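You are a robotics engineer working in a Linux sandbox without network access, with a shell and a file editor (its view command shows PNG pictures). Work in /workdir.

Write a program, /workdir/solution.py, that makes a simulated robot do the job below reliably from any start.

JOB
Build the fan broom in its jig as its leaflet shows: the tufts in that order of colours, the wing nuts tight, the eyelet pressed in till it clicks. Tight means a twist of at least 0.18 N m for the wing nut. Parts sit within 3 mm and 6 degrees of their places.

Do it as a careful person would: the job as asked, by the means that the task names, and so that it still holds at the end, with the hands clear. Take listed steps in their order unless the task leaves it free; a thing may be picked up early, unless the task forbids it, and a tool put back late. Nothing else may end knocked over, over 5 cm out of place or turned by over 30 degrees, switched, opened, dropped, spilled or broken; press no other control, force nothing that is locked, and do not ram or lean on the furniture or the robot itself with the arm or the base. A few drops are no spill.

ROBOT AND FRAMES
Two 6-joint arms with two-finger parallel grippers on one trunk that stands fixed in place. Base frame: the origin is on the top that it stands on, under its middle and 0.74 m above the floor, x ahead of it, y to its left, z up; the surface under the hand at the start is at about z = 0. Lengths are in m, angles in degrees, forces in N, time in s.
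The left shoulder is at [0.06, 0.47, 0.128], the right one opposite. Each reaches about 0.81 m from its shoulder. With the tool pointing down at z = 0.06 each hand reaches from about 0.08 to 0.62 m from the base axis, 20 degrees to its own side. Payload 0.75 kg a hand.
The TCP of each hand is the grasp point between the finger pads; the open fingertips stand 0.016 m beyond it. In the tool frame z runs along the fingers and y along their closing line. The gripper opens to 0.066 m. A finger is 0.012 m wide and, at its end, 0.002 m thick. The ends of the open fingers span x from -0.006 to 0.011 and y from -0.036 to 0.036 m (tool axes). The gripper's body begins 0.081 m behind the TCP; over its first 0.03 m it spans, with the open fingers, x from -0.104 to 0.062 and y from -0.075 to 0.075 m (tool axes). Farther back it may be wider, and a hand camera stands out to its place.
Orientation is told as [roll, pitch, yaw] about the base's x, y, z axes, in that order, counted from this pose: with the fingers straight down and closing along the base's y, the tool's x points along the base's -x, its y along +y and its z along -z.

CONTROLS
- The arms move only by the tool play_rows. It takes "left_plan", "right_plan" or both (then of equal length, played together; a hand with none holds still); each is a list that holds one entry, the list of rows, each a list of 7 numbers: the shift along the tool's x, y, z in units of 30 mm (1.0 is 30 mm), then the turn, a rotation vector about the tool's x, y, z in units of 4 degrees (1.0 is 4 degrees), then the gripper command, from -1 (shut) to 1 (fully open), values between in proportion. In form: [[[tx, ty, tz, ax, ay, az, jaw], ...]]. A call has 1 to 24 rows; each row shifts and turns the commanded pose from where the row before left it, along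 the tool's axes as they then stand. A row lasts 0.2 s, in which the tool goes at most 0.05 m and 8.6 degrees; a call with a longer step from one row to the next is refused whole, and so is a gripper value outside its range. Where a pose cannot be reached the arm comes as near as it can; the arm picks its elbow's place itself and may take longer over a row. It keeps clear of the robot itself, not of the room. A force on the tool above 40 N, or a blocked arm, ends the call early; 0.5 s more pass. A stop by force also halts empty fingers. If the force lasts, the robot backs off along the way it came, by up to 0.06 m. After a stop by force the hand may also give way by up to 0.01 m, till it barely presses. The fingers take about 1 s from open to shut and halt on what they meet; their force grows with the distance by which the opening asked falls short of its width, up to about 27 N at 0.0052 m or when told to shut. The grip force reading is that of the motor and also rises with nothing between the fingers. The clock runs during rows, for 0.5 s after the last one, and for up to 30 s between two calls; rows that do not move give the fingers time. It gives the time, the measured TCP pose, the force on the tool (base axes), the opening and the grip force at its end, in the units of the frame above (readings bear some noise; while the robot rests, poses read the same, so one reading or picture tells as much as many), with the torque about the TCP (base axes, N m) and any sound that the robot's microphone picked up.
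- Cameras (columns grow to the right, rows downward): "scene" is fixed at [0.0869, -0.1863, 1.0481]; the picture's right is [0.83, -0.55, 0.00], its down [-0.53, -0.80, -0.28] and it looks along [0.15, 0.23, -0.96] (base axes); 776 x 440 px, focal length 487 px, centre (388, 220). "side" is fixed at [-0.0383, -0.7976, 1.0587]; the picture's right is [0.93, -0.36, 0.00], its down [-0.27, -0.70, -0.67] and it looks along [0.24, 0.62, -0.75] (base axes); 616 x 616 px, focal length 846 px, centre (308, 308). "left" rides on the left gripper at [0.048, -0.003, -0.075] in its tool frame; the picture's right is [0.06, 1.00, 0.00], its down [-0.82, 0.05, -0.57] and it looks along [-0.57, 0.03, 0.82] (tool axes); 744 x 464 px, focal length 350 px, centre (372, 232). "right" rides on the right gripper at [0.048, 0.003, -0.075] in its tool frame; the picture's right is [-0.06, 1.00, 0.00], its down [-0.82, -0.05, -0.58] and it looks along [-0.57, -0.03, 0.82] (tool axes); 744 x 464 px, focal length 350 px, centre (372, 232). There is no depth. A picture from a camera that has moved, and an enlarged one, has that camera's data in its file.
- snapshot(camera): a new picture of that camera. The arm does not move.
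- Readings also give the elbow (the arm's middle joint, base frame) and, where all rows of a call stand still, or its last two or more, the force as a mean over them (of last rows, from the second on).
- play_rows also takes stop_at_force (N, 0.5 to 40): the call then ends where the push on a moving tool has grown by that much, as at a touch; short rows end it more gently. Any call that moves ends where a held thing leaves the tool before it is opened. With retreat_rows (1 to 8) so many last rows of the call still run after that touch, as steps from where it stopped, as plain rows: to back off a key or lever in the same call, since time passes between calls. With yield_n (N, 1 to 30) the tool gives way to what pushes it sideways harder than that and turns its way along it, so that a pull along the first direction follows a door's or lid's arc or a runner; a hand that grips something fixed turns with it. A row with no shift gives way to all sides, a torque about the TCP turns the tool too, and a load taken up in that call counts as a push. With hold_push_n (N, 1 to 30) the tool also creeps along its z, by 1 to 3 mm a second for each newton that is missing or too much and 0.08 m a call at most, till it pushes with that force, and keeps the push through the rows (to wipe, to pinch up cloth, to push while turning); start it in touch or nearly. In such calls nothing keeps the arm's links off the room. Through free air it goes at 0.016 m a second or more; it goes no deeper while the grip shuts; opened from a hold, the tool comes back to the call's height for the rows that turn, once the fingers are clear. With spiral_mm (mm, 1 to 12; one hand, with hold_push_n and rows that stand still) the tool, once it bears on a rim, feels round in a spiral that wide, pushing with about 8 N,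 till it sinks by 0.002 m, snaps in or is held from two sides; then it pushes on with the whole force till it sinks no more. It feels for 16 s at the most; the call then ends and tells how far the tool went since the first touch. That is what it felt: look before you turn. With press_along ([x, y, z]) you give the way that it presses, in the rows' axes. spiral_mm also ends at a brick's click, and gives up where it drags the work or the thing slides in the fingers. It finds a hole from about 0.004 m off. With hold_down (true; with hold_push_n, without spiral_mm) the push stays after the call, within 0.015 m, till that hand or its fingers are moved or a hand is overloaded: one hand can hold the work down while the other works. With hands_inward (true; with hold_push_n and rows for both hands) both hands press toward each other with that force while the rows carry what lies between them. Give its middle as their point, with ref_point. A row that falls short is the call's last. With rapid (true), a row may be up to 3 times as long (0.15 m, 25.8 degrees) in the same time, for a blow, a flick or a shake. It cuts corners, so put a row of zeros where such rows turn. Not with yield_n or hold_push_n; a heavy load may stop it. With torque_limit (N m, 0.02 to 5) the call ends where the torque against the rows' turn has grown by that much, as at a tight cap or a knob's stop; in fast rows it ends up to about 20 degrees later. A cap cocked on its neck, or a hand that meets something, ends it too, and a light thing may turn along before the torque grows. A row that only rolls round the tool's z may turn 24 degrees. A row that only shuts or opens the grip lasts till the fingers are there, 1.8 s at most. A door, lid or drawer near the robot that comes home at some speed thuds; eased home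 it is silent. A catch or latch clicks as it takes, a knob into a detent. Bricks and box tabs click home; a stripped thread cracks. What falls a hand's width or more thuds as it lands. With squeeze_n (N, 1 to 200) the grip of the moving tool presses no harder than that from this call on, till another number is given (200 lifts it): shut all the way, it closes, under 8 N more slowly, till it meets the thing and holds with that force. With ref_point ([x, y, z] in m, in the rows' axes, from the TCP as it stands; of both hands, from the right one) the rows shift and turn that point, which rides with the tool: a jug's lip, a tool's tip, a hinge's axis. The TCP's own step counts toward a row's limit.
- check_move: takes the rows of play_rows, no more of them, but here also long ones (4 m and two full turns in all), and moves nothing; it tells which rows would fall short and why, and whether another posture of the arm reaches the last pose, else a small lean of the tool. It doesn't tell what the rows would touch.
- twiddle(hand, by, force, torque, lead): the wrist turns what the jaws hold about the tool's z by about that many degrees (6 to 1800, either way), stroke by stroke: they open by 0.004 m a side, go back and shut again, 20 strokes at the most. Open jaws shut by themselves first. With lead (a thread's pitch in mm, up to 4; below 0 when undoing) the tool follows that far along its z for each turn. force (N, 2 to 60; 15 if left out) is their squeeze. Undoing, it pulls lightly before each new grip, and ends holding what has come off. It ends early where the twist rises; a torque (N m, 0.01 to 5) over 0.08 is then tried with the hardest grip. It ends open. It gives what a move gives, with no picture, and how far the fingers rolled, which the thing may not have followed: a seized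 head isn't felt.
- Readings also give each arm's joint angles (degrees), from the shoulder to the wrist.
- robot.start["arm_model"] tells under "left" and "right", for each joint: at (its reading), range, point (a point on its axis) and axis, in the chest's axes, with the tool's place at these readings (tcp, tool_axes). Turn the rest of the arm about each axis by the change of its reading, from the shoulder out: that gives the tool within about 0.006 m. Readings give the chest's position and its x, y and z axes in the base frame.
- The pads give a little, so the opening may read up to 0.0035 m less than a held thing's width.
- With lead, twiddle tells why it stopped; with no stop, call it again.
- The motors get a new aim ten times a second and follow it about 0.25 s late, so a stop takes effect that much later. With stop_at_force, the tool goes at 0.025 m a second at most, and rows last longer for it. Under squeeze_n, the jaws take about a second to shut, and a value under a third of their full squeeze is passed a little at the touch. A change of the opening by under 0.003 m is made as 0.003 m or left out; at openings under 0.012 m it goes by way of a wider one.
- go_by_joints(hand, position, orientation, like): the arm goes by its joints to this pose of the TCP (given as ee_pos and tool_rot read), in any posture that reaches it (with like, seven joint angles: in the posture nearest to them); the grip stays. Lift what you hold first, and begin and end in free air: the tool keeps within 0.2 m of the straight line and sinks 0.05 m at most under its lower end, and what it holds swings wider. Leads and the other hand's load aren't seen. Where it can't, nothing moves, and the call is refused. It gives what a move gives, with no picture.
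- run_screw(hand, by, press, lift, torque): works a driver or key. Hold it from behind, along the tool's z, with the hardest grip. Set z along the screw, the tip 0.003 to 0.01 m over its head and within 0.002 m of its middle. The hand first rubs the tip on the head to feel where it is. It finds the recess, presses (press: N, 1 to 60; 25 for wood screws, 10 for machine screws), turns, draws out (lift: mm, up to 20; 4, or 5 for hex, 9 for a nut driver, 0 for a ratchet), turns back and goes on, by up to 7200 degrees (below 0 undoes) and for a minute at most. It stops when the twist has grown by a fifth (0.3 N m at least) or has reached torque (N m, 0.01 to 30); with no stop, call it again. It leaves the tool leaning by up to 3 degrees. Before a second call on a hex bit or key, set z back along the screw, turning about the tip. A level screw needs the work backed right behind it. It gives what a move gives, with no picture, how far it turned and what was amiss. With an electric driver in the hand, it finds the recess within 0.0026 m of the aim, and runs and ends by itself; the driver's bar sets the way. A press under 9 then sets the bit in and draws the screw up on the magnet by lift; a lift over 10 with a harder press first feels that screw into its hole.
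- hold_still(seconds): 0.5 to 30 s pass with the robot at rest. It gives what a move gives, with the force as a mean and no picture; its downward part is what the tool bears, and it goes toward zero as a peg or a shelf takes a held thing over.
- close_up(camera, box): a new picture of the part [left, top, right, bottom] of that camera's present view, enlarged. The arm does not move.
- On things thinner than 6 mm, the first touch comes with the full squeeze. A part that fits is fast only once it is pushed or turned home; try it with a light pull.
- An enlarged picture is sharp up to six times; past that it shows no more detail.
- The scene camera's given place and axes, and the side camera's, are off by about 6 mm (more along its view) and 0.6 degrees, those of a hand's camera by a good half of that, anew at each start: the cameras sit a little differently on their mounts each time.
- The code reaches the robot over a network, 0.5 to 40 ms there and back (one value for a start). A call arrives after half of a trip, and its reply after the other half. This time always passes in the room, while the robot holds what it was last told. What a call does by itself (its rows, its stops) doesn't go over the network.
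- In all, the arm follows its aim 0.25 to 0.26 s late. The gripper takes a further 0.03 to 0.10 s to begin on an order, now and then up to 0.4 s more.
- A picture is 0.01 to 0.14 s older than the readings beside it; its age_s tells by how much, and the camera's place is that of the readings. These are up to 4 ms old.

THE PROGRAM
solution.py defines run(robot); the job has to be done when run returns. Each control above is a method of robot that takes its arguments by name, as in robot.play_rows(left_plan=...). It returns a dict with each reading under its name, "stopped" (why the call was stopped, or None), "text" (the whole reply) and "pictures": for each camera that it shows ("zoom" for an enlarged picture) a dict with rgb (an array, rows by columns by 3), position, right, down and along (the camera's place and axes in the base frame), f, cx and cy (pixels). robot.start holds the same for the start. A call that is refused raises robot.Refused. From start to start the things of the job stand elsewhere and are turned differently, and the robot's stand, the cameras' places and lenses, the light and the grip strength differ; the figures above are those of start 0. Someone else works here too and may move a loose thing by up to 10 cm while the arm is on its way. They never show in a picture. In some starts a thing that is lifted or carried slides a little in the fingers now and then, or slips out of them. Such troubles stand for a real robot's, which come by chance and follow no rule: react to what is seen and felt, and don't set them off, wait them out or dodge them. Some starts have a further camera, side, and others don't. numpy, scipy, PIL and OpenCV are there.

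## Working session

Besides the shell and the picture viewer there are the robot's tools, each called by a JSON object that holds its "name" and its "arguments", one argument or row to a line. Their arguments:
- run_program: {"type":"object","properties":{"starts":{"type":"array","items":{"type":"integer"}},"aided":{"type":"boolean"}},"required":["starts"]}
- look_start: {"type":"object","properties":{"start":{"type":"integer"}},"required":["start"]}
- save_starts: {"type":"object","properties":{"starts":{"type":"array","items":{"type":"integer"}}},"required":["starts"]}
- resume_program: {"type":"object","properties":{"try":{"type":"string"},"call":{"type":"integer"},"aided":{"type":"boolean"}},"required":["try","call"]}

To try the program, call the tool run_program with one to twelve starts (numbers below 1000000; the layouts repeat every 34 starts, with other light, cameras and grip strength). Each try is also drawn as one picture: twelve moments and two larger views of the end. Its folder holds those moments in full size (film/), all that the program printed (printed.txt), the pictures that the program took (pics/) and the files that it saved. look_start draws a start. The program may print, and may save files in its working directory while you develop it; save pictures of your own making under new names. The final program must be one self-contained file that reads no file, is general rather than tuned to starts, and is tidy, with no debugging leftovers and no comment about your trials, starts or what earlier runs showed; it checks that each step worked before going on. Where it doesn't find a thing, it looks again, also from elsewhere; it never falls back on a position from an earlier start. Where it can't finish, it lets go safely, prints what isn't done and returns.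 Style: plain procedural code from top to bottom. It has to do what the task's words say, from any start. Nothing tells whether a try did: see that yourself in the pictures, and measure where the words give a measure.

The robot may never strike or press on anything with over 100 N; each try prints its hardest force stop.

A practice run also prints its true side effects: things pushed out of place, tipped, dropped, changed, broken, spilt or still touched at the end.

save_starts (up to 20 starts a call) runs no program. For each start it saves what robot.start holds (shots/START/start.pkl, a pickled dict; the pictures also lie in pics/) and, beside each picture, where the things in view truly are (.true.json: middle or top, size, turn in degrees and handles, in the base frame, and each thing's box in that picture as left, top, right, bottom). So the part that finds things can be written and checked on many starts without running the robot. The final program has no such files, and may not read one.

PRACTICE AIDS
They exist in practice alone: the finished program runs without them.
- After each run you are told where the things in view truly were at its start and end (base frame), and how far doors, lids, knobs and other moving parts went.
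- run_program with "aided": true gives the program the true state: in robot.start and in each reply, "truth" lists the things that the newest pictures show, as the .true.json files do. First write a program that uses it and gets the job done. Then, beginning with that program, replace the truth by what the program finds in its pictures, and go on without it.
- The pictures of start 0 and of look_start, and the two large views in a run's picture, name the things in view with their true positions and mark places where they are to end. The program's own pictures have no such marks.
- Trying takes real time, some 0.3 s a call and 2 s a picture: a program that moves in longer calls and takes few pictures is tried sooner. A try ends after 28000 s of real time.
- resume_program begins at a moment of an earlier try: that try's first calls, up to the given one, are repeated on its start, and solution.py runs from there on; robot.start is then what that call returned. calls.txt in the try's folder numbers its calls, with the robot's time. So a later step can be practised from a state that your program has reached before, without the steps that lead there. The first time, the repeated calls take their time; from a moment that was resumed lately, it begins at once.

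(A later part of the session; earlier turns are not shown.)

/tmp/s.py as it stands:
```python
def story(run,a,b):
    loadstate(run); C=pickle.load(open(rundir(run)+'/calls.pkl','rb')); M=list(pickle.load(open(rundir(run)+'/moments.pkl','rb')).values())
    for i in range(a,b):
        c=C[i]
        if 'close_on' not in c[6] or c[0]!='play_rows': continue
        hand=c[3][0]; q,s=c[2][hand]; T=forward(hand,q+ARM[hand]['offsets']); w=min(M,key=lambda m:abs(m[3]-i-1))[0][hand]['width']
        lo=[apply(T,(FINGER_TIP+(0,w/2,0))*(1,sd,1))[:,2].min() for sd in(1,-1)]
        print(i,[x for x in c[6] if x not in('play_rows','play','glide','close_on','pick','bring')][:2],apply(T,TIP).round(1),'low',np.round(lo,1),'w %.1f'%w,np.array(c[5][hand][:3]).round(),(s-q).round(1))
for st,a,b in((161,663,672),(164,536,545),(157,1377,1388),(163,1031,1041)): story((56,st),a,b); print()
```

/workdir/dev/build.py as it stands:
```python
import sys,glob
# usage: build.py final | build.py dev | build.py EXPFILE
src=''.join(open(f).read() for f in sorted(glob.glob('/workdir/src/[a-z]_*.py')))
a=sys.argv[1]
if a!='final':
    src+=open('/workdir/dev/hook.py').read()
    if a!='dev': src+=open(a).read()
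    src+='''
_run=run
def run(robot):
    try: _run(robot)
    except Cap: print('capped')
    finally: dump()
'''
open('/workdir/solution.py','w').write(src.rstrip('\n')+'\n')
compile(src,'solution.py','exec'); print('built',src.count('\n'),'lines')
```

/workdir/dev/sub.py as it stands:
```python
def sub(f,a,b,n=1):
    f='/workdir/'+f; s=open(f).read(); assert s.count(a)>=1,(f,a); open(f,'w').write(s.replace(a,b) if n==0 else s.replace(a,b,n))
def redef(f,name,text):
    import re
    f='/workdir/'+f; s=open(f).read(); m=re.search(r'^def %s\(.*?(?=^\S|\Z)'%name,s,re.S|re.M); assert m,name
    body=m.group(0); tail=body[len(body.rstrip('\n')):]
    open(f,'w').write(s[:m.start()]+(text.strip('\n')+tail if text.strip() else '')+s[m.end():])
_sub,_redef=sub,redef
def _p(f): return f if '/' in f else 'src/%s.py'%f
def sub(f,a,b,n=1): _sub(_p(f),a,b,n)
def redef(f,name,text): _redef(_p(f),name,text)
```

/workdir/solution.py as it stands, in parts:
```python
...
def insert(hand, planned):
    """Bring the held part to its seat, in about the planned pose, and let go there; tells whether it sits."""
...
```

{"name": "resume_program", "arguments": {
  "try": "059_start228",
  "call": 609,
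  "aided": true
}}

```text
start 228: the program ran to its end; ended at 674 s after 262 calls; force stops 0; side effects: none; picture: runs/061_start228/film.png
truly, at the start (base frame, m): green bound tuft middle [0.252, 0.372, 0.007], turned -83.0 degrees; red bound tuft middle [0.457, 0.18, 0.007], turned -167.0 degrees; yellow bound tuft middle [0.085, 0.315, 0.007], turned -168.0 degrees; blue bound tuft middle [0.455, 0.352, 0.007], turned -96.0 degrees; yellow bound tuft middle [0.606, 0.357, 0.007], turned -179.0 degrees; red bound tuft middle [0.122, 0.056, 0.007], turned 91.0 degrees; green bound tuft middle [0.358, 0.334, 0.007], turned -118.0 degrees; clamp bar middle [0.187, -0.311, 0.005], turned -125.0 degrees; washer middle [0.51, -0.155, 0.013], turned -90.0 degrees; washer middle [0.511, -0.206, 0.013], turned -86.0 degrees; washer middle [0.51, -0.265, 0.013], turned -90.0 degrees; wing nut middle [0.191, -0.107, 0.007], turned 131.0 degrees; wing nut middle [0.222, -0.04, 0.007], turned -19.0 degrees; wing nut middle [0.141, -0.167, 0.007], turned 72.0 degrees; hanging eyelet middle [0.545, 0.049, 0.011], turned -64.0 degrees; broom stock middle [0.385, -0.075, 0.033], turned -90.0 degrees
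truly, at the end (base frame, m): green bound tuft middle [0.252, 0.372, 0.007], turned -83.0 degrees; red bound tuft middle [0.315, 0.073, 0.027], turned -66.0 degrees; yellow bound tuft middle [0.423, 0.083, 0.027], turned -102.0 degrees; blue bound tuft middle [0.386, 0.088, 0.027], turned -90.0 degrees; yellow bound tuft middle [0.349, 0.084, 0.027], turned -78.0 degrees; red bound tuft middle [0.46, 0.071, 0.027], turned -115.0 degrees; green bound tuft middle [0.358, 0.334, 0.007], turned -118.0 degrees; clamp bar middle [0.187, -0.311, 0.005], turned -125.0 degrees; washer middle [0.51, -0.155, 0.013], turned -90.0 degrees; washer middle [0.511, -0.206, 0.013], turned -86.0 degrees; washer middle [0.51, -0.265, 0.013], turned -90.0 degrees; wing nut middle [0.191, -0.107, 0.007], turned 131.0 degrees; wing nut middle [0.222, -0.04, 0.007], turned -19.0 degrees; wing nut middle [0.141, -0.167, 0.007], turned 72.0 degrees; hanging eyelet middle [0.545, 0.049, 0.011], turned -64.0 degrees; broom stock middle [0.386, -0.075, 0.033], turned -90.0 degrees
```

```bash
cd /workdir; grep -v "sink\|  fit" runs/061_start228/log.txt | cut -c1-200
```

```text
[633 t359 p0] restored from /workdir/runs/059_start228/moments.pkl
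[633 t359 p0] part red tuft None
[637 t363 p1] scan left missing ['tuft']
[641 t366 p2] scan left missing ['tuft']
[645 t372 p3] scan left missing ['tuft']
[648 t376 p4] scan scene missing ['tuft']
[649 t376 p5] scan side missing ['tuft']
[653 t384 p6] scan left missing ['tuft']
[657 t389 p7] scan left missing ['tuft']
[661 t394 p8] scan left missing ['tuft']
[665 t401 p9] scan left missing ['tuft']
[669 t407 p10] scan left missing ['tuft']
[673 t413 p11] scan left missing ['tuft']
[677 t418 p12] scan left missing ['tuft']
[681 t424 p13] scan left missing ['tuft']
[686 t433 p14] scan left missing ['tuft']
[690 t441 p15] scan left missing ['tuft']
[694 t448 p16] scan left missing ['tuft']
[698 t454 p17] scan left missing ['tuft']
[702 t460 p18] scan left missing ['tuft']
[708 t470 p19] scan right missing ['tuft']
[712 t475 p20] scan right missing ['tuft']
[716 t482 p21] scan right missing ['tuft']
[720 t488 p22] scan right missing ['tuft']
[724 t495 p23] scan right missing ['tuft']
[728 t501 p24] scan right missing ['tuft']
[732 t506 p25] scan right missing ['tuft']
[736 t511 p26] scan right missing ['tuft']
[740 t518 p27] scan right missing ['tuft']
[744 t525 p28] scan right missing ['tuft']
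[749 t535 p29] scan right missing ['tuft']
[753 t541 p30] scan right missing ['tuft']
[757 t545 p31] scan right missing ['tuft']
[761 t551 p32] scan right missing ['tuft']
[761 t551 p32] search False [('tuft', None)] cpu 20.8
[761 t551 p32] bring TROUBLE the red tuft was not found
[767 t561 p33] scan left missing ['tuft']
[771 t564 p34] scan left missing ['tuft']
[777 t576 p35] scan right missing []
[777 t576 p35] search True [('tuft', ([64, 35, 7], -175, 0))]
[777 t576 p35] inspect ([64, 35, 7], -175, 0) [0. 0. 1.] [('err', [-2, 0, 0], 94.0, 0)]
[816 t576 p35] plan TROUBLE no plan ([64, 35, 7], -175, 0)
[828 t597 p35] close_on True width 29.9
[837 t613 p35] put_aside None
[837 t613 p35] draw_out True ([511, 496, 8], -140, 0) [('err', [-6, 3, 1], 129.0, 0)]
[837 t613 p35] plan ===== red tuft ([511, 496, 8], -140, 0) left seat w13/24 lean 12,12 cost 0
[841 t622 p35] KEYS ['stopped', 'text', '1.38 times; it has an f, cx and cy of its own', 'truth', 'pictures']
[842 t622 p36] find_again ([512, 495, 7], -140, 0)
[855 t633 p38] held ['pick'] [-0.5  0.1  0.1]  0.94/1  [('err', [-5, 2, 0], 'tilt 0/10')]
[855 t633 p38] pick True width 12.9
[860 t643 p39] held ['look_past'] [ 0.1 -0.3  0.3]  0.96/1  [('err', [-2, 0, 0], 'tilt 0/10')]
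[862 t644 p40] look_at_seat ['0.79', '0.78', '0.79'] [ 0.7 -0.4  0.2] [-0.5  0.5  0.2  0.   0.   0. ]
[868 t650 p40] lower [-1.5 -0.3 -0.8] [0.4 0.5 0. ]
[870 t650 p41] held ['try_seat'] [ 0.  -0.2 -0.1]  0.88/1  [('err', [-2, -1, 0], 'tilt 0/10')]
[874 t654 p41] lower [-0.8 -0.4 -0.7] [0.1 0.5 0. ]
[876 t655 p42] held ['try_seat'] [ 2.6 -0.5 -1.5] SLID 0.86/1  [('err', [0, 2, -1], 'tilt 1/10')]
[881 t658 p42] lower [0.5 0.2 0. ] [-0.1 -0.4  0.2]
[882 t660 p42] try_seat True (-0.2, 0)
[887 t665 p43] look_at_seat ['0.80', '0.79', '0.80'] [0.4 0.1 0.1] [-0.6  0.6  0.3  0.   0.   0. ]
[889 t667 p44] check_seat True [-0.2 -0.9  0.1 -0.1  0.  -1.1] [([460, 71, 27], -115.0, 0, [0.02, 0.034])]
[889 t667 p44] None
[893 t672 p45] look_at_seat ['0.85', '0.84', '0.85'] [ 0.3 -0.7 -0.2] [-0.4  0.5  0.3  0.   0.   0. ]
[895 t674 p46] stray_tufts [0.3, -0.2, -0.2, -0.2, -0.2]
[895 t674 p46] real 301 s, in calls 272 s
[895 t674 p46] real 301 s, in calls 272 s
```

View /workdir/runs/061_start228/film.png

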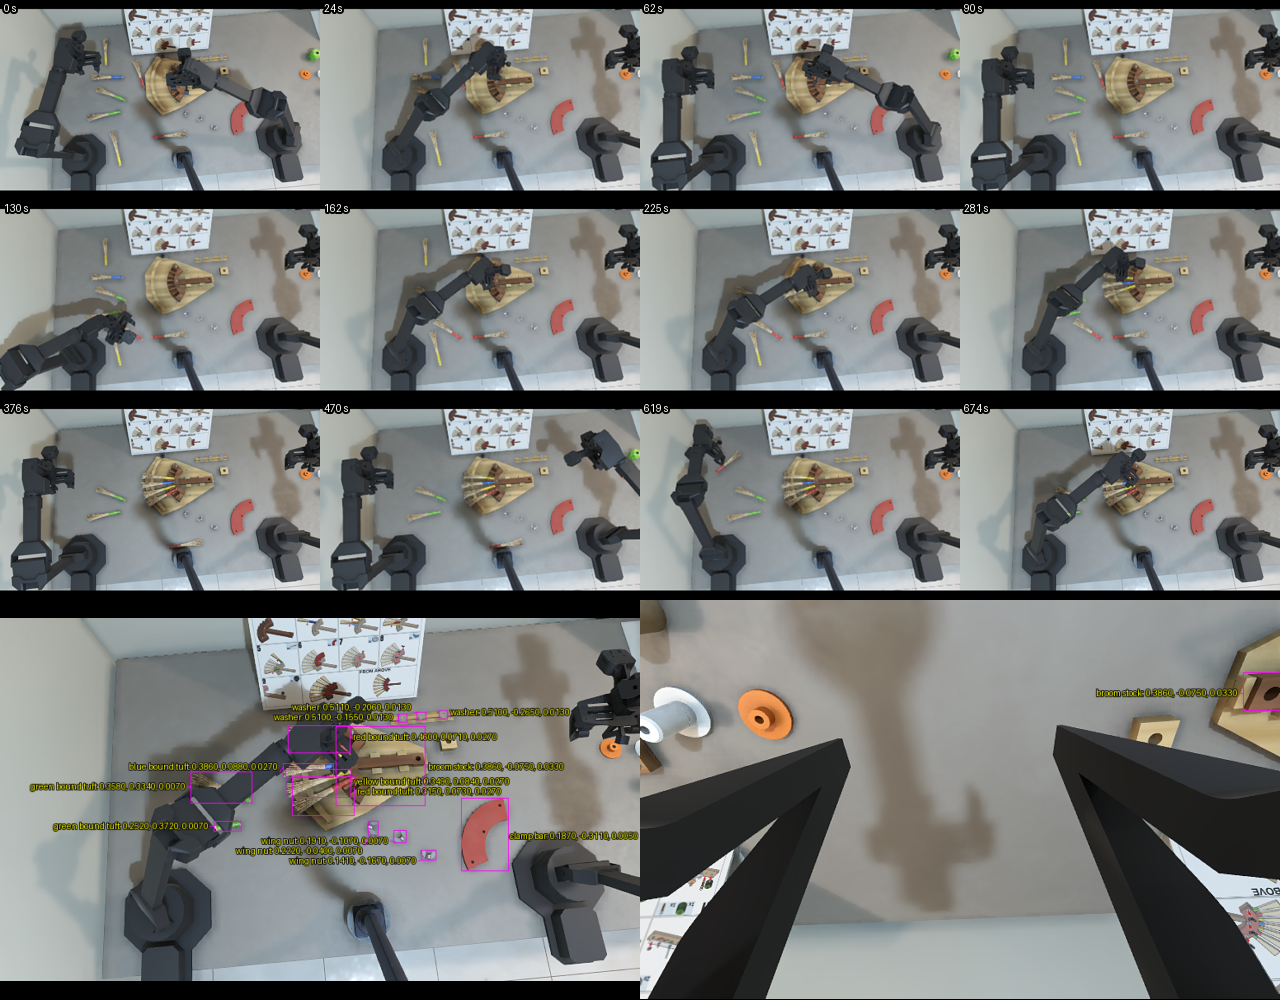

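```bash
cd /workdir; cat src/c_vision.py
```

```text
# ---------------------------------------------------------------- pictures and edge fitting

CREASED = (STEEL, HUB, WOOD, BROWN)
LOOSE = ((WOOD, HUB), (RED, DULL))


def given_pose(raw):
    """The camera's pose as the robot tells it."""
    pose = shift(*np.array(raw['position']) * 1000)
    pose[:3, :3] = Rotation.from_matrix(np.array([raw['right'], raw['down'], raw['along']]).T).as_matrix()
    return pose


def lens_of(camera, raw):
    """A picture's camera data, without its colours."""
    return dict(camera=camera, f=raw['f'], centre=np.array([raw['cx'], raw['cy']]),
                free=np.ones(np.shape(raw['rgb'])[:2], np.uint8))


def white_balance(raw):
    """The gains that make the plain surfaces in a picture grey."""
    rgb = np.asarray(raw['rgb'], np.float32)[::4, ::4].reshape(-1, 3)
    tint = tint_of(rgb)
    plain = tint[(np.abs(tint).max(1) < .25) & (rgb.min(1) > 60)]
    cast = np.median(plain, 0) if len(plain) > 500 else np.zeros(2)
    return np.exp([-cast[0], 0, cast[1]]).astype(np.float32)


def tint_of(rgb):
    """Red against green and green against blue, which shade hardly changes."""
    return -np.diff(np.log(rgb + 12), axis=-1)


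def project(pic, points, pose=np.eye(4)):
    seen = apply(inv(pic['pose']) @ pose, points)
    return pic['f'] * seen[..., :2] / np.maximum(seen[..., 2:], 1) + pic['centre'], seen[..., 2]


def sample(image, pixels, border=cv2.BORDER_REPLICATE):
    pixels = (pixels - .5).astype(np.float32)
    return cv2.remap(image, pixels[..., 0], pixels[..., 1], cv2.INTER_LINEAR, borderMode=border)


def is_framed(pic, pixels):
    return (pixels > 3).all(-1) & (pixels < np.subtract(pic['free'].shape[::-1], 3)).all(-1)


def in_view(pic, pixels):
    inside = is_framed(pic, pixels)
    u, v = np.moveaxis(np.where(inside[..., None], pixels, 0).astype(int), -1, 0)
    return inside & (pic['free'][v, u] > 0)


def top_view(pic, area, height, cell):
    """The level plane at this height over (x0, x1, y0, y1): colours, what is in view, and each cell's place."""
    x, y = np.meshgrid(np.arange(area[0], area[1], cell), np.arange(area[2], area[3], cell))
    places = np.stack([x, y, np.full(x.shape, height)], -1)
    pixels, depth = project(pic, places)
    seen = in_view(pic, pixels) & (depth > 20)
    coarse = cell * pic['f'] / np.median(depth[seen]) if seen.any() else 1
    rgb = cv2.GaussianBlur(pic['rgb'], (0, 0), .4 * coarse) if coarse > 1.3 else pic['rgb']
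    return sample(rgb, np.clip(pixels, -9, 9999)), seen, places


def first_hit(model, pic, pose, pixels):
    """Material, depth and surface normal of the model at these pixels."""
    camera, planes, breaks = inv(pose) @ pic['pose'], model['planes'], model['firsts'][1:]
    rays = np.float32(camera[:3, :3] @ np.c_[(pixels - pic['centre']) / pic['f'], np.ones(len(pixels))].T)
    heights = np.float32(planes @ camera[:, 3] + 1e-6)
    nearness = (planes[:, :3] / -heights[:, None]) @ rays
    hits = np.zeros((len(breaks) + 2, len(pixels)), np.float32)
    for hit, solid, front in zip(hits[1:], np.split(nearness, breaks), np.split(heights > 0, breaks)):
        if front.any():
            enter = solid[front].min(0)
            hit[:] = enter * (enter > solid[~front].max(0, initial=0))
    nearest, material = hits.max(0), np.r_[model['backdrop'], model['materials']][hits.argmax(0)]
    face = planes[(nearness == nearest).argmax(0), :3]
    return material, 1 / np.maximum(nearest, 1e-9), face * np.isin(material, CREASED)[:, None]


def differ(first, second, crease):
    """Whether two hits lie on other materials, or on either side of a crease in metal."""
    return (first[0] != second[0]) | (norm(first[2] - second[2], axis=1) > crease)


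def outline(model, pic, pose):
    """The numbers of the model's visible edge points, with their normals and steps of tint."""
    pixels, depth = project(pic, model['points'], pose)
    along = project(pic, model['points'] + .1 * model['tangents'], pose)[0] - pixels
    length = norm(along, axis=1)
    keep = np.flatnonzero((depth > 20) & in_view(pic, pixels) & (length * depth > .035 * pic['f']))
    normals = along[keep, ::-1] * (1, -1) / length[keep, None]
    if not len(keep):
        return keep, normals, normals
    crease = .7 if pic['f'] > 7 * depth[keep].mean() else .95
    before, after = (first_hit(model, pic, pose, pixels[keep] + normals * s) for s in (-.05, .05))
    good = differ(before, after, crease) & (before[0] != UNSURE) & (after[0] != UNSURE)
    good &= np.abs(np.minimum(before[1], after[1]) - depth[keep]) < 1.2
    for near, s in ((before, -2.5), (after, 2.5)):
        if good.any():
            beside = first_hit(model, pic, pose, (pixels[keep] + normals * s)[good])
            good[good] = ~differ([a[good] for a in near], beside, crease)
    return keep[good], normals[good], (TINTS[after[0]] - TINTS[before[0]])[good]


def find_edges(pic, pixels, normals, steps, reach):
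    """How far along each normal the picture has its edge, and whether it has one."""
    offsets = np.arange(-reach - 4, reach + 4.1, .5)
    line = pixels[:, None] + normals[:, None] * offsets[:, None]
    across = (normals[:, ::-1] * (1, -1))[:, None]
    profile = np.mean([sample(pic['rgb'], line + across * s) for s in (-1.5, -.5, .5, 1.5)], 0)
    slope = np.pad(norm(profile[:, 2:] - profile[:, :-2], axis=2), ((0, 0), (1, 1)))
    size = norm(steps, axis=1)
    colours = np.dstack([tint_of(profile), np.log(profile[..., 1] + 12)])
    summed = np.cumsum((colours * (steps / np.maximum(size, .01)[:, None] ** 2)[:, None]).sum(2), 1)
    j = np.arange(8, len(offsets) - 8)
    tinted = np.minimum((summed[:, j + 6] - summed[:, j + 1] - summed[:, j - 2] + summed[:, j - 7]) / 5, 1)
    plain = slope[:, j] / (slope[:, j] + 12)
    strength = np.where((size > .1)[:, None], tinted, plain)
    best = (strength * np.exp(-.5 * (offsets[j] / (.9 * reach)) ** 2)).argmax(1)
    rows = np.arange(len(best))[:, None]
    found = strength[rows[:, 0], best] > .3
    peak = j[best] - 3 + slope[rows, j[best, None] + np.arange(-3, 4)].argmax(1)
    weights = slope[rows, peak[:, None] + np.arange(-2, 3)] ** 2
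    return offsets[peak] + .5 * weights @ np.arange(-2, 3) / (weights.sum(1) + 1e-6), found


def fit_model(model, pic, guess, doubt, reaches, frame=None, edges=outline, play=()):
    """Move the model onto the picture's edges, held to the guess by its doubt along and about the frame's axes.

    With a play, and doubts for it, the jig's plate and the clamp may also move against the stock, each in x, y and yaw.
    Gives the pose, the share of the outline that fits, the number of fitting points, the spread left and the play.
    """
    frame = guess if frame is None else frame
    start, doubt, rest = np.r_[np.zeros(6), play], np.array(doubt, float), inv(frame) @ guess
    move, grain = start, max(1., model['rough'] * pic['f'] / norm(pic['pose'][:3, 3] - frame[:3, 3]))
    for reach in (max(3, int(reach / grain)) for reach in reaches):
        shown, normals, steps = edges(model, pic, frame @ twist(move[:6]) @ rest)

        def placed(vector):
            points = model['points'][shown]
            for materials, loose in zip(LOOSE, vector[6:].reshape(-1, 3)):
                points = np.where(np.isin(model['owners'][shown, None], materials), apply(flat(*loose), points), points)
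            return project(pic, points, frame @ twist(vector[:6]) @ rest)[0]

        pixels = placed(move)
        offsets, found = find_edges(pic, pixels, normals * grain, steps, reach) if len(shown) else (0, np.zeros(0, bool))
        if found.sum() < 8:
            return guess, 0., 0, doubt, play

        def misfit(vector):
            return (((placed(vector) - pixels) * normals).sum(1) / grain - offsets)[found]

        for k in range(6):
            error = misfit(move)
            slopes = np.array([(misfit(move + e * 1e-3) - error) * 1e3 for e in np.eye(len(move))]).T
            scale = max(.5, reach / 2 * .6 ** k)
            weights = 1 / (1 + (error / scale) ** 2) / (2 * scale) ** 2
            stiffness = slopes.T @ (slopes * weights[:, None]) + np.diag(doubt ** -2)
            move = move - np.linalg.solve(stiffness, slopes.T @ (weights * error) + (move - start) / doubt ** 2)
    fitting = int((np.abs(misfit(move)) < 1).sum())
    return frame @ twist(move[:6]) @ rest, fitting / len(shown), fitting, np.sqrt(np.diag(inv(stiffness))), move[6:]


def best_matches(layers, stencil, yaws):
    """For each cell, the best correlation of the layers with the stencil of each yaw, and that yaw."""
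    best, best_yaw = np.full(layers[0].shape, -np.inf, np.float32), np.zeros(layers[0].shape)
    for yaw in yaws:
        score = sum(cv2.filter2D(np.float32(layer), -1, np.float32(kernel), borderType=cv2.BORDER_CONSTANT)
                    for layer, kernel in zip(layers, stencil(yaw)))
        best_yaw[score > best] = yaw
        best = np.maximum(best, score)
    return best, best_yaw


def paint(solids, pose, radius, cell):
    """The footprint of convex solids in a square of cells about the origin."""
    half = int(radius / cell)
    image = np.zeros((2 * half + 1, 2 * half + 1), np.uint8)
    for corners in solids:
        cells = (apply(pose, corners)[:, :2] / cell + half) * 16
        cv2.fillConvexPoly(image, cv2.convexHull(cells.round().astype(np.int32)), 1, shift=4)
    return image.astype(np.float32)


def likeness(rgb, material, width=.11):
    return np.exp(-.5 * (norm(tint_of(rgb) - TINTS[material, :2], axis=-1) / width) ** 2)


def spot_jig(pic, area, yaws):
    """The jig's rough pose from its two wood colours, and how much of it matches."""
    rgb, seen, places = top_view(pic, area, 20, 4)
    wood, brown = likeness(rgb, WOOD) * seen, likeness(rgb, BROWN) * seen
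    stock = [corners for corners, material in jig_solids() if material == BROWN]
    plate = [prism(PLATE, 0, 1)]

    def stencil(yaw):
        pose = turn('z', yaw) @ shift(0, -80)
        inner, whole = paint(stock, pose, 230, 4), paint(plate, pose, 230, 4)
        around = cv2.dilate(whole, np.ones((13, 13))) - whole
        return (whole - 3 * inner - around) / whole.sum(), (3 * inner - .5 * whole - .5 * around) / whole.sum()

    score, yaw = best_matches((wood, brown), stencil, yaws)
    cell = np.unravel_index(score.argmax(), score.shape)
    return flat(*places[cell][:2], yaw[cell]) @ shift(0, -80), score[cell]
```

```bash
cd /workdir; cat src/e_calib.py
```

```text
# ---------------------------------------------------------------- cameras and calibration

JIG_MIDDLE = shift(0, 83, 33)
SHEET = shift(z=5) @ turn('y', 30)
SHEET_CORNERS = np.array([(0, -210, 0), (0, 210, 0), (0, 210, 297), (0, -210, 297)], float)


def hide(pic, pose, corners, margin=0):
    """Leave out the part of the picture that this convex body covers."""
    pixels, depth = project(pic, corners, pose)
    if depth.min() > 3:
        hull = cv2.convexHull(np.clip(pixels, -3e4, 3e4).astype(np.int32))
        cv2.fillConvexPoly(pic['free'], hull, 0)
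        cv2.polylines(pic['free'], [hull], True, 0, 2 * margin + 1)


def without(pic, bodies, margin):
    """The picture without what these convex bodies, and so many mm around them, cover."""
    pic = dict(pic, free=pic['free'].copy())
    for corners in bodies:
        hide(pic, np.eye(4), corners, round(margin * pic['f'] / norm(corners.mean(0) - pic['pose'][:3, 3])))
    return pic


def hide_fingers(pic, pose, width):
    for side in (1, -1):
        for corners in (np.vstack([FINGER_TIP, FINGER_NECK, FINGER_ROOT[4:] * (.7, .7, 1)]), FINGER_ROOT,
                        block(-25, 22, 5, 75, -80, -55)):
            hide(pic, pose, (corners + (0, width / 2, 0)) * (1, side, 1), 4)


def prepare(camera, raw):
    """A picture with the best known pose of its camera."""
    pic = dict(lens_of(camera, raw), rgb=np.asarray(raw['rgb'], np.float32) * CAMERA[camera]['gains'], pose=eye(camera))
    if camera in HANDS:
        pic['tool'] = tool(camera)
        hide_fingers(pic, pic['tool'], ARM[camera]['width'])
    return pic


def eye(camera):
    """The camera's present pose."""
    return tool(camera) @ ARM[camera]['mount'] if camera in HANDS else CAMERA[camera]['pose']


def take(camera, box=None):
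    """A new picture. An arm at rest may still creep, so its readings are renewed first."""
    if camera in HANDS:
        call('hold_still', seconds=.5)
    reply = call('snapshot', camera=camera) if box is None else call('close_up', camera=camera, box=box)
    return prepare(camera, next(iter(reply['pictures'].values())))


def take_close(camera, points, margin):
    """An enlarged picture of these points and the margin around them."""
    lens = dict(CAMERA[camera], pose=eye(camera))
    pixels, depth = project(lens, points)
    size = np.array(lens['free'].shape[::-1], float)
    share = np.clip(((np.ptp(pixels, axis=0) + 2 * margin * lens['f'] / max(depth.min(), 20)) / size).max(), .25, 1)
    corner = np.clip((pixels.min(0) + pixels.max(0) - size * share) / 2, 0, size * (1 - share))
    return take(camera, np.r_[corner, corner + size * share].round().astype(int).tolist() if share < .9 else None)


def line_edges(model, pic, pose):
    """Like outline, for a model that is only a list of lines, with the same step of colour across each."""
    pixels = project(pic, model['points'], pose)[0]
    along = project(pic, model['points'] + .1 * model['tangents'], pose)[0] - pixels
    keep = np.flatnonzero(in_view(pic, pixels))
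    normals = along[:, ::-1] * (1, -1) / (norm(along, axis=1)[:, None] + 1e-9)
    return keep, normals[keep], np.tile(model['step'], (len(keep), 1))


def line_model(lines, count, step):
    shares = np.linspace(.1, .9, count)[:, None]
    return dict(points=np.vstack([a + (b - a) * shares for a, b in lines]), step=step, rough=0.,
                tangents=np.vstack([np.tile((b - a) / norm(b - a), (count, 1)) for a, b in lines]))


def find_mount(hand):
    """Where the camera sits, from the outline of the open fingers."""
    lines = []
    for side in (1, -1):
        tip, neck = ((corners + (0, ARM[hand]['width'] / 2, 0)) * (1, side, 1) for corners in (FINGER_TIP, FINGER_NECK))
        lines += [line[::side] for line in ((neck[2], tip[2]), (tip[1], tip[0]), (tip[0], neck[0]))]
    pic = take(hand)
    pic['free'][:] = 1
    pose, share = fit_model(line_model(lines, 16, (0, 0, -.6)), pic, pic['tool'], (4, 4, 5, .4, .4, .4),
                            (40, 25, 12, 6, 3), edges=line_edges)[:2]
    if share > .75:
        ARM[hand]['mount'] = inv(pose) @ pic['pose']
    return share > .75


def calibrate():
    """Fit the joints' offsets and the jig's place to all views of the jig."""
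    def misfit(x):
        ROOM['jig'], ARM['left']['offsets'], ARM['right']['offsets'] = flat(*x[:3]), x[3:9], x[9:]
        rows = [(x - ROOM['first fit']) / (15, 15, 2, *[2, .7, .7, 2, 2, 2] * 2)]
        for hand, q, seen, spread in ROOM['views']:
            camera = forward(hand, q + ARM[hand]['offsets']) @ ARM[hand]['mount']
            rows.append(untwist(inv(ROOM['jig'] @ JIG_MIDDLE) @ camera @ seen @ JIG_MIDDLE) / spread)
        return np.concatenate(rows)

    ROOM['fit'] = least_squares(misfit, ROOM['fit'], loss='soft_l1', f_scale=2., max_nfev=12).x
    misfit(ROOM['fit'])
    lay_out_room()


def bearing(hand, point):
    return np.degrees(np.arctan2(point[1] - shoulder(hand)[1], point[0] - shoulder(hand)[0]))


def is_free(hand, pose, room=15):
    q = joints_for(hand, pose)
    return q is not None and clearance(hand, q, ROOM['tall'] + ROOM['low'], bulk(hand)) > room


def view_pose(hand, point, range_, yaws, pitches):
    """The first free pose of the tool from which its camera has the point ahead of the fingers, at that range."""
    ray = np.array([0, -.23, 1])
    ahead, outward = apply(ARM[hand]['mount'], ray / norm(ray) * range_), flat(*point[:2], bearing(hand, point), point[2])
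    poses = (outward @ turn('y', -leaning) @ pointing(yaw, pitch) @ shift(*-ahead)
             for leaning in (0, 10, 20, 30) for pitch in pitches for yaw in yaws)
    return next((pose for pose in poses if is_free(hand, pose)), None)


def look_from(hand, point, range_, turned, pitches=(0, 15, 30)):
    """Bring the hand's camera to see a point, with the hand turned by about so much; tells whether it can."""
    pose = view_pose(hand, point, range_, turned * np.array([1, .8, 1.3, .5, 1.6]), pitches)
    if pose is not None:
        take_turn(hand)
        ARM[hand]['jaw'] = FULL_OPEN
        travel(hand, pose)
    return pose is not None


def views_of(point, range_, turns, count):
    """Bring a camera to see a point from so many sides, one after the other; gives its hand each time."""
    hands = sorted(HANDS, key=lambda hand: norm(point[:2] - shoulder(hand)[:2]) + 200 * is_parked(hand))
    return itertools.islice((hand for hand in hands for turned in turns if look_from(hand, point, range_, turned)), count)


def high_views():
    """Pictures by the hands from high over the table ahead, for what the fixed cameras do not show."""
    for hand, aside in itertools.product(HANDS, (0, 200, -200)):
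        if look_from(hand, np.array([400., aside, 0]), 400, 0, (5, -5, -15)):
            yield take(hand)


def find_jig(pic):
    """The jig's pose in a picture of the whole table, or None."""
    guess, score = spot_jig(pic, (0, 800, -500, 500), range(-180, 180, 6))
    pic['free'] &= cv2.erode((pic['rgb'].max(2) > 60).astype(np.uint8), np.ones((3, 3)))
    reaches = (25, 18, 12, 7, 4, 3) if pic['camera'] in HANDS else (8, 5, 3, 2)
    doubt = (15, 15, 15, 4, 4, 5) if pic['camera'] in HANDS else (15, 15, 10, 1, 1, 5)
    pose, share, count = fit_model(ROOM['model'], pic, guess, doubt, reaches)[:3]
    return pose if score > .15 and share > .5 and count > 100 else None


def find_leaflet(pics):
    """Where the leaflet may stand beside the jig: where its sheet is brighter than all around it, or else anywhere there."""
    rim = line_model(list(zip(SHEET_CORNERS, np.roll(SHEET_CORNERS, -1, 0))), 20, (0, 0, .25))
    inward = np.cross((1, 0, 0), rim['tangents']) * 5
    poses = np.array([flat(x, y, yaw) for x in range(150, 240, 4) for y in range(-80, 280, 6) for yaw in range(-8, 9, 2)])
    score = np.zeros(len(poses))
    for pic in pics:
        light, sides = np.log(cv2.blur(pic['rgb'].min(2), (3, 3)) + 12), []
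        for points in (rim['points'] + inward, rim['points'] - inward):
            moved = np.einsum('nij,kj->nki', poses, np.c_[apply(SHEET, points), np.ones(len(points))])[..., :3]
            pixels, depth = project(pic, moved, ROOM['jig'])
            sides.append(np.where(in_view(pic, pixels) & (depth > 20), sample(light, np.clip(pixels, -9, 9999)), np.nan))
        score += np.nansum(np.clip(sides[0] - sides[1], -.1, .25) * (sides[0] > np.median(light) - .3), 1)
    return poses[[score.argmax()]] if score.max() > 4 else poses[::7]


def look_at_jig(hand, range_, turned, pitches):
    if not look_from(hand, apply(ROOM['jig'], [0, 70, 30]), range_, turned, pitches):
        return
    pic = take(hand)
    if any(view[0] == hand for view in ROOM['views']):
        seen, share, _, spread = fit_model(ROOM['model'], pic, ROOM['jig'], (15, 15, 15, 4, 4, 4), (25, 14, 7, 4, 3))[:4]
    else:
        seen, share, spread = find_jig(dict(pic, free=pic['free'].copy())), 1., np.zeros(6)
    if seen is not None and share > .6:
        ROOM['views'].append((hand, ARM[hand]['q'], inv(pic['pose']) @ seen, np.hypot(3 * spread, [.5] * 3 + [.12] * 3)))
        calibrate()


def get_ready(robot):
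    """Take in the first readings, draw the arms in, and learn how the hands' cameras sit."""
    ROOM.update({'robot': robot, 'views': [], 'heard': '', 'mistakes': [], 'misses': [], 'failed searches': 0,
                 'model': make_model(jig_solids(), 3), 'play': np.zeros(6),
                 'fixed': [camera for camera in robot.start['pictures'] if camera not in HANDS]})
    lay_out_room()
    for hand in HANDS:
        pose = read_pose(robot.start, hand)
        mount = inv(pose) @ given_pose(robot.start['pictures'][hand])
        ARM[hand].update({'q': inverse(hand, pose), 'sent': pose, 'offsets': np.zeros(6), 'mount': mount,
                          'joints': robot.start[hand + '_joint angles'], 'jaw': FULL_OPEN, 'width': FULL_OPEN,
                          'load': np.zeros((0, 4)), 'part': None})
    for camera, raw in robot.start['pictures'].items():
        CAMERA[camera] = dict(lens_of(camera, raw), gains=white_balance(raw), pose=given_pose(raw))
    for hand in HANDS:
        resync(hand)
        park(hand)
        for angle in (0, 40, -40, 80):
            if angle:
                slide(hand, tool(hand) @ turn('z', angle))
            if find_mount(hand):
                break
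        else:
            raise Trouble(f'the {hand} fingers were not recognised')


def set_up():
    """Find the jig and the leaflet, and learn how far the arms and the fixed cameras are off."""
    pics = {camera: take(camera) for camera in ROOM['fixed']}
    seen = {camera: find_jig(pic) for camera, pic in pics.items()}
    seen = {camera: pose for camera, pose in seen.items() if pose is not None}
    jig = next((pose for pose in itertools.chain(seen.values(), map(find_jig, high_views())) if pose is not None), None)
    if jig is None:
        raise Trouble('the jig was not found')
    ROOM['jig'] = flat(*jig[:2, 3], heading(jig))
    ROOM['fit'] = ROOM['first fit'] = np.r_[jig[:2, 3], heading(jig), np.zeros(12)]
    ROOM['leaflet'] = find_leaflet(dict(pics[camera], pose=ROOM['jig'] @ inv(pose) @ eye(camera)) for camera, pose in seen.items())
    lay_out_room()
    for hand in HANDS:
        for view in ((300, 0, (5, -5, -15)), (200, 80, (0, 15, 30)), (200, -80, (0, 15, 30)), (190, 0, (15, 0, -10))):
            look_at_jig(hand, *view)
        if sum(view[0] == hand for view in ROOM['views']) < 2:
            raise Trouble(f'the {hand} camera did not find the jig')
        park(hand)
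    for camera, pose in seen.items():
        CAMERA[camera]['pose'] = ROOM['jig'] @ inv(pose) @ eye(camera)
    if len(ROOM['leaflet']) > 1:
        ROOM['leaflet'] = find_leaflet(high_views())
        lay_out_room()
```

```bash
cd /workdir; cat > /tmp/e2.py <<'EOF'
import sys; sys.path.insert(0,'/workdir/dev')
from sub import sub, redef
sub('i_finish', '''    """Repeat a step till it has worked; gives None, or why it did not."""''', '''    """Repeat a step till it has worked; gives None, or why it did not. A fit that breaks down also counts as a failed try."""''')
sub('i_finish', '''                return None
        except Trouble as trouble:''', '''                return None
        except (Trouble, np.linalg.LinAlgError) as trouble:''')
EOF
python3 /tmp/e2.py; cp -r src src_061; python3 dev/build.py final; python3 -m pyflakes solution.py 2>&1 | head; awk 'length>132' solution.py | wc -l; grep -n "open(\|pickle\|truth\|say(" solution.py; tail -22 solution.py
```

```text
built 2323 lines
python3.13: No module named pyflakes
0
            keep_trying(5, mend_tufts)
        if reason or not unfinished():
            return reason
    return 'the parts do not stay in their places'


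def run(robot):
    ROOM.clear()
    PARTS[:] = list_parts()
    try:
        get_ready(robot)
        set_up()
        reason = build()
    except Trouble as trouble:
        reason = str(trouble)
    for step in (recover, lambda: park('left'), lambda: park('right')):
        try:
            step()
        except Trouble as trouble:
            print(f'While clearing the hands: {trouble}.')
    left = unfinished() + [part for part in seated('tuft') if abs(part['off']) > 3]
    print(f'Not done: {", ".join(map(name, left))}; {reason or "not at the end of its slot"}.' if left else 'The broom is built.')
```

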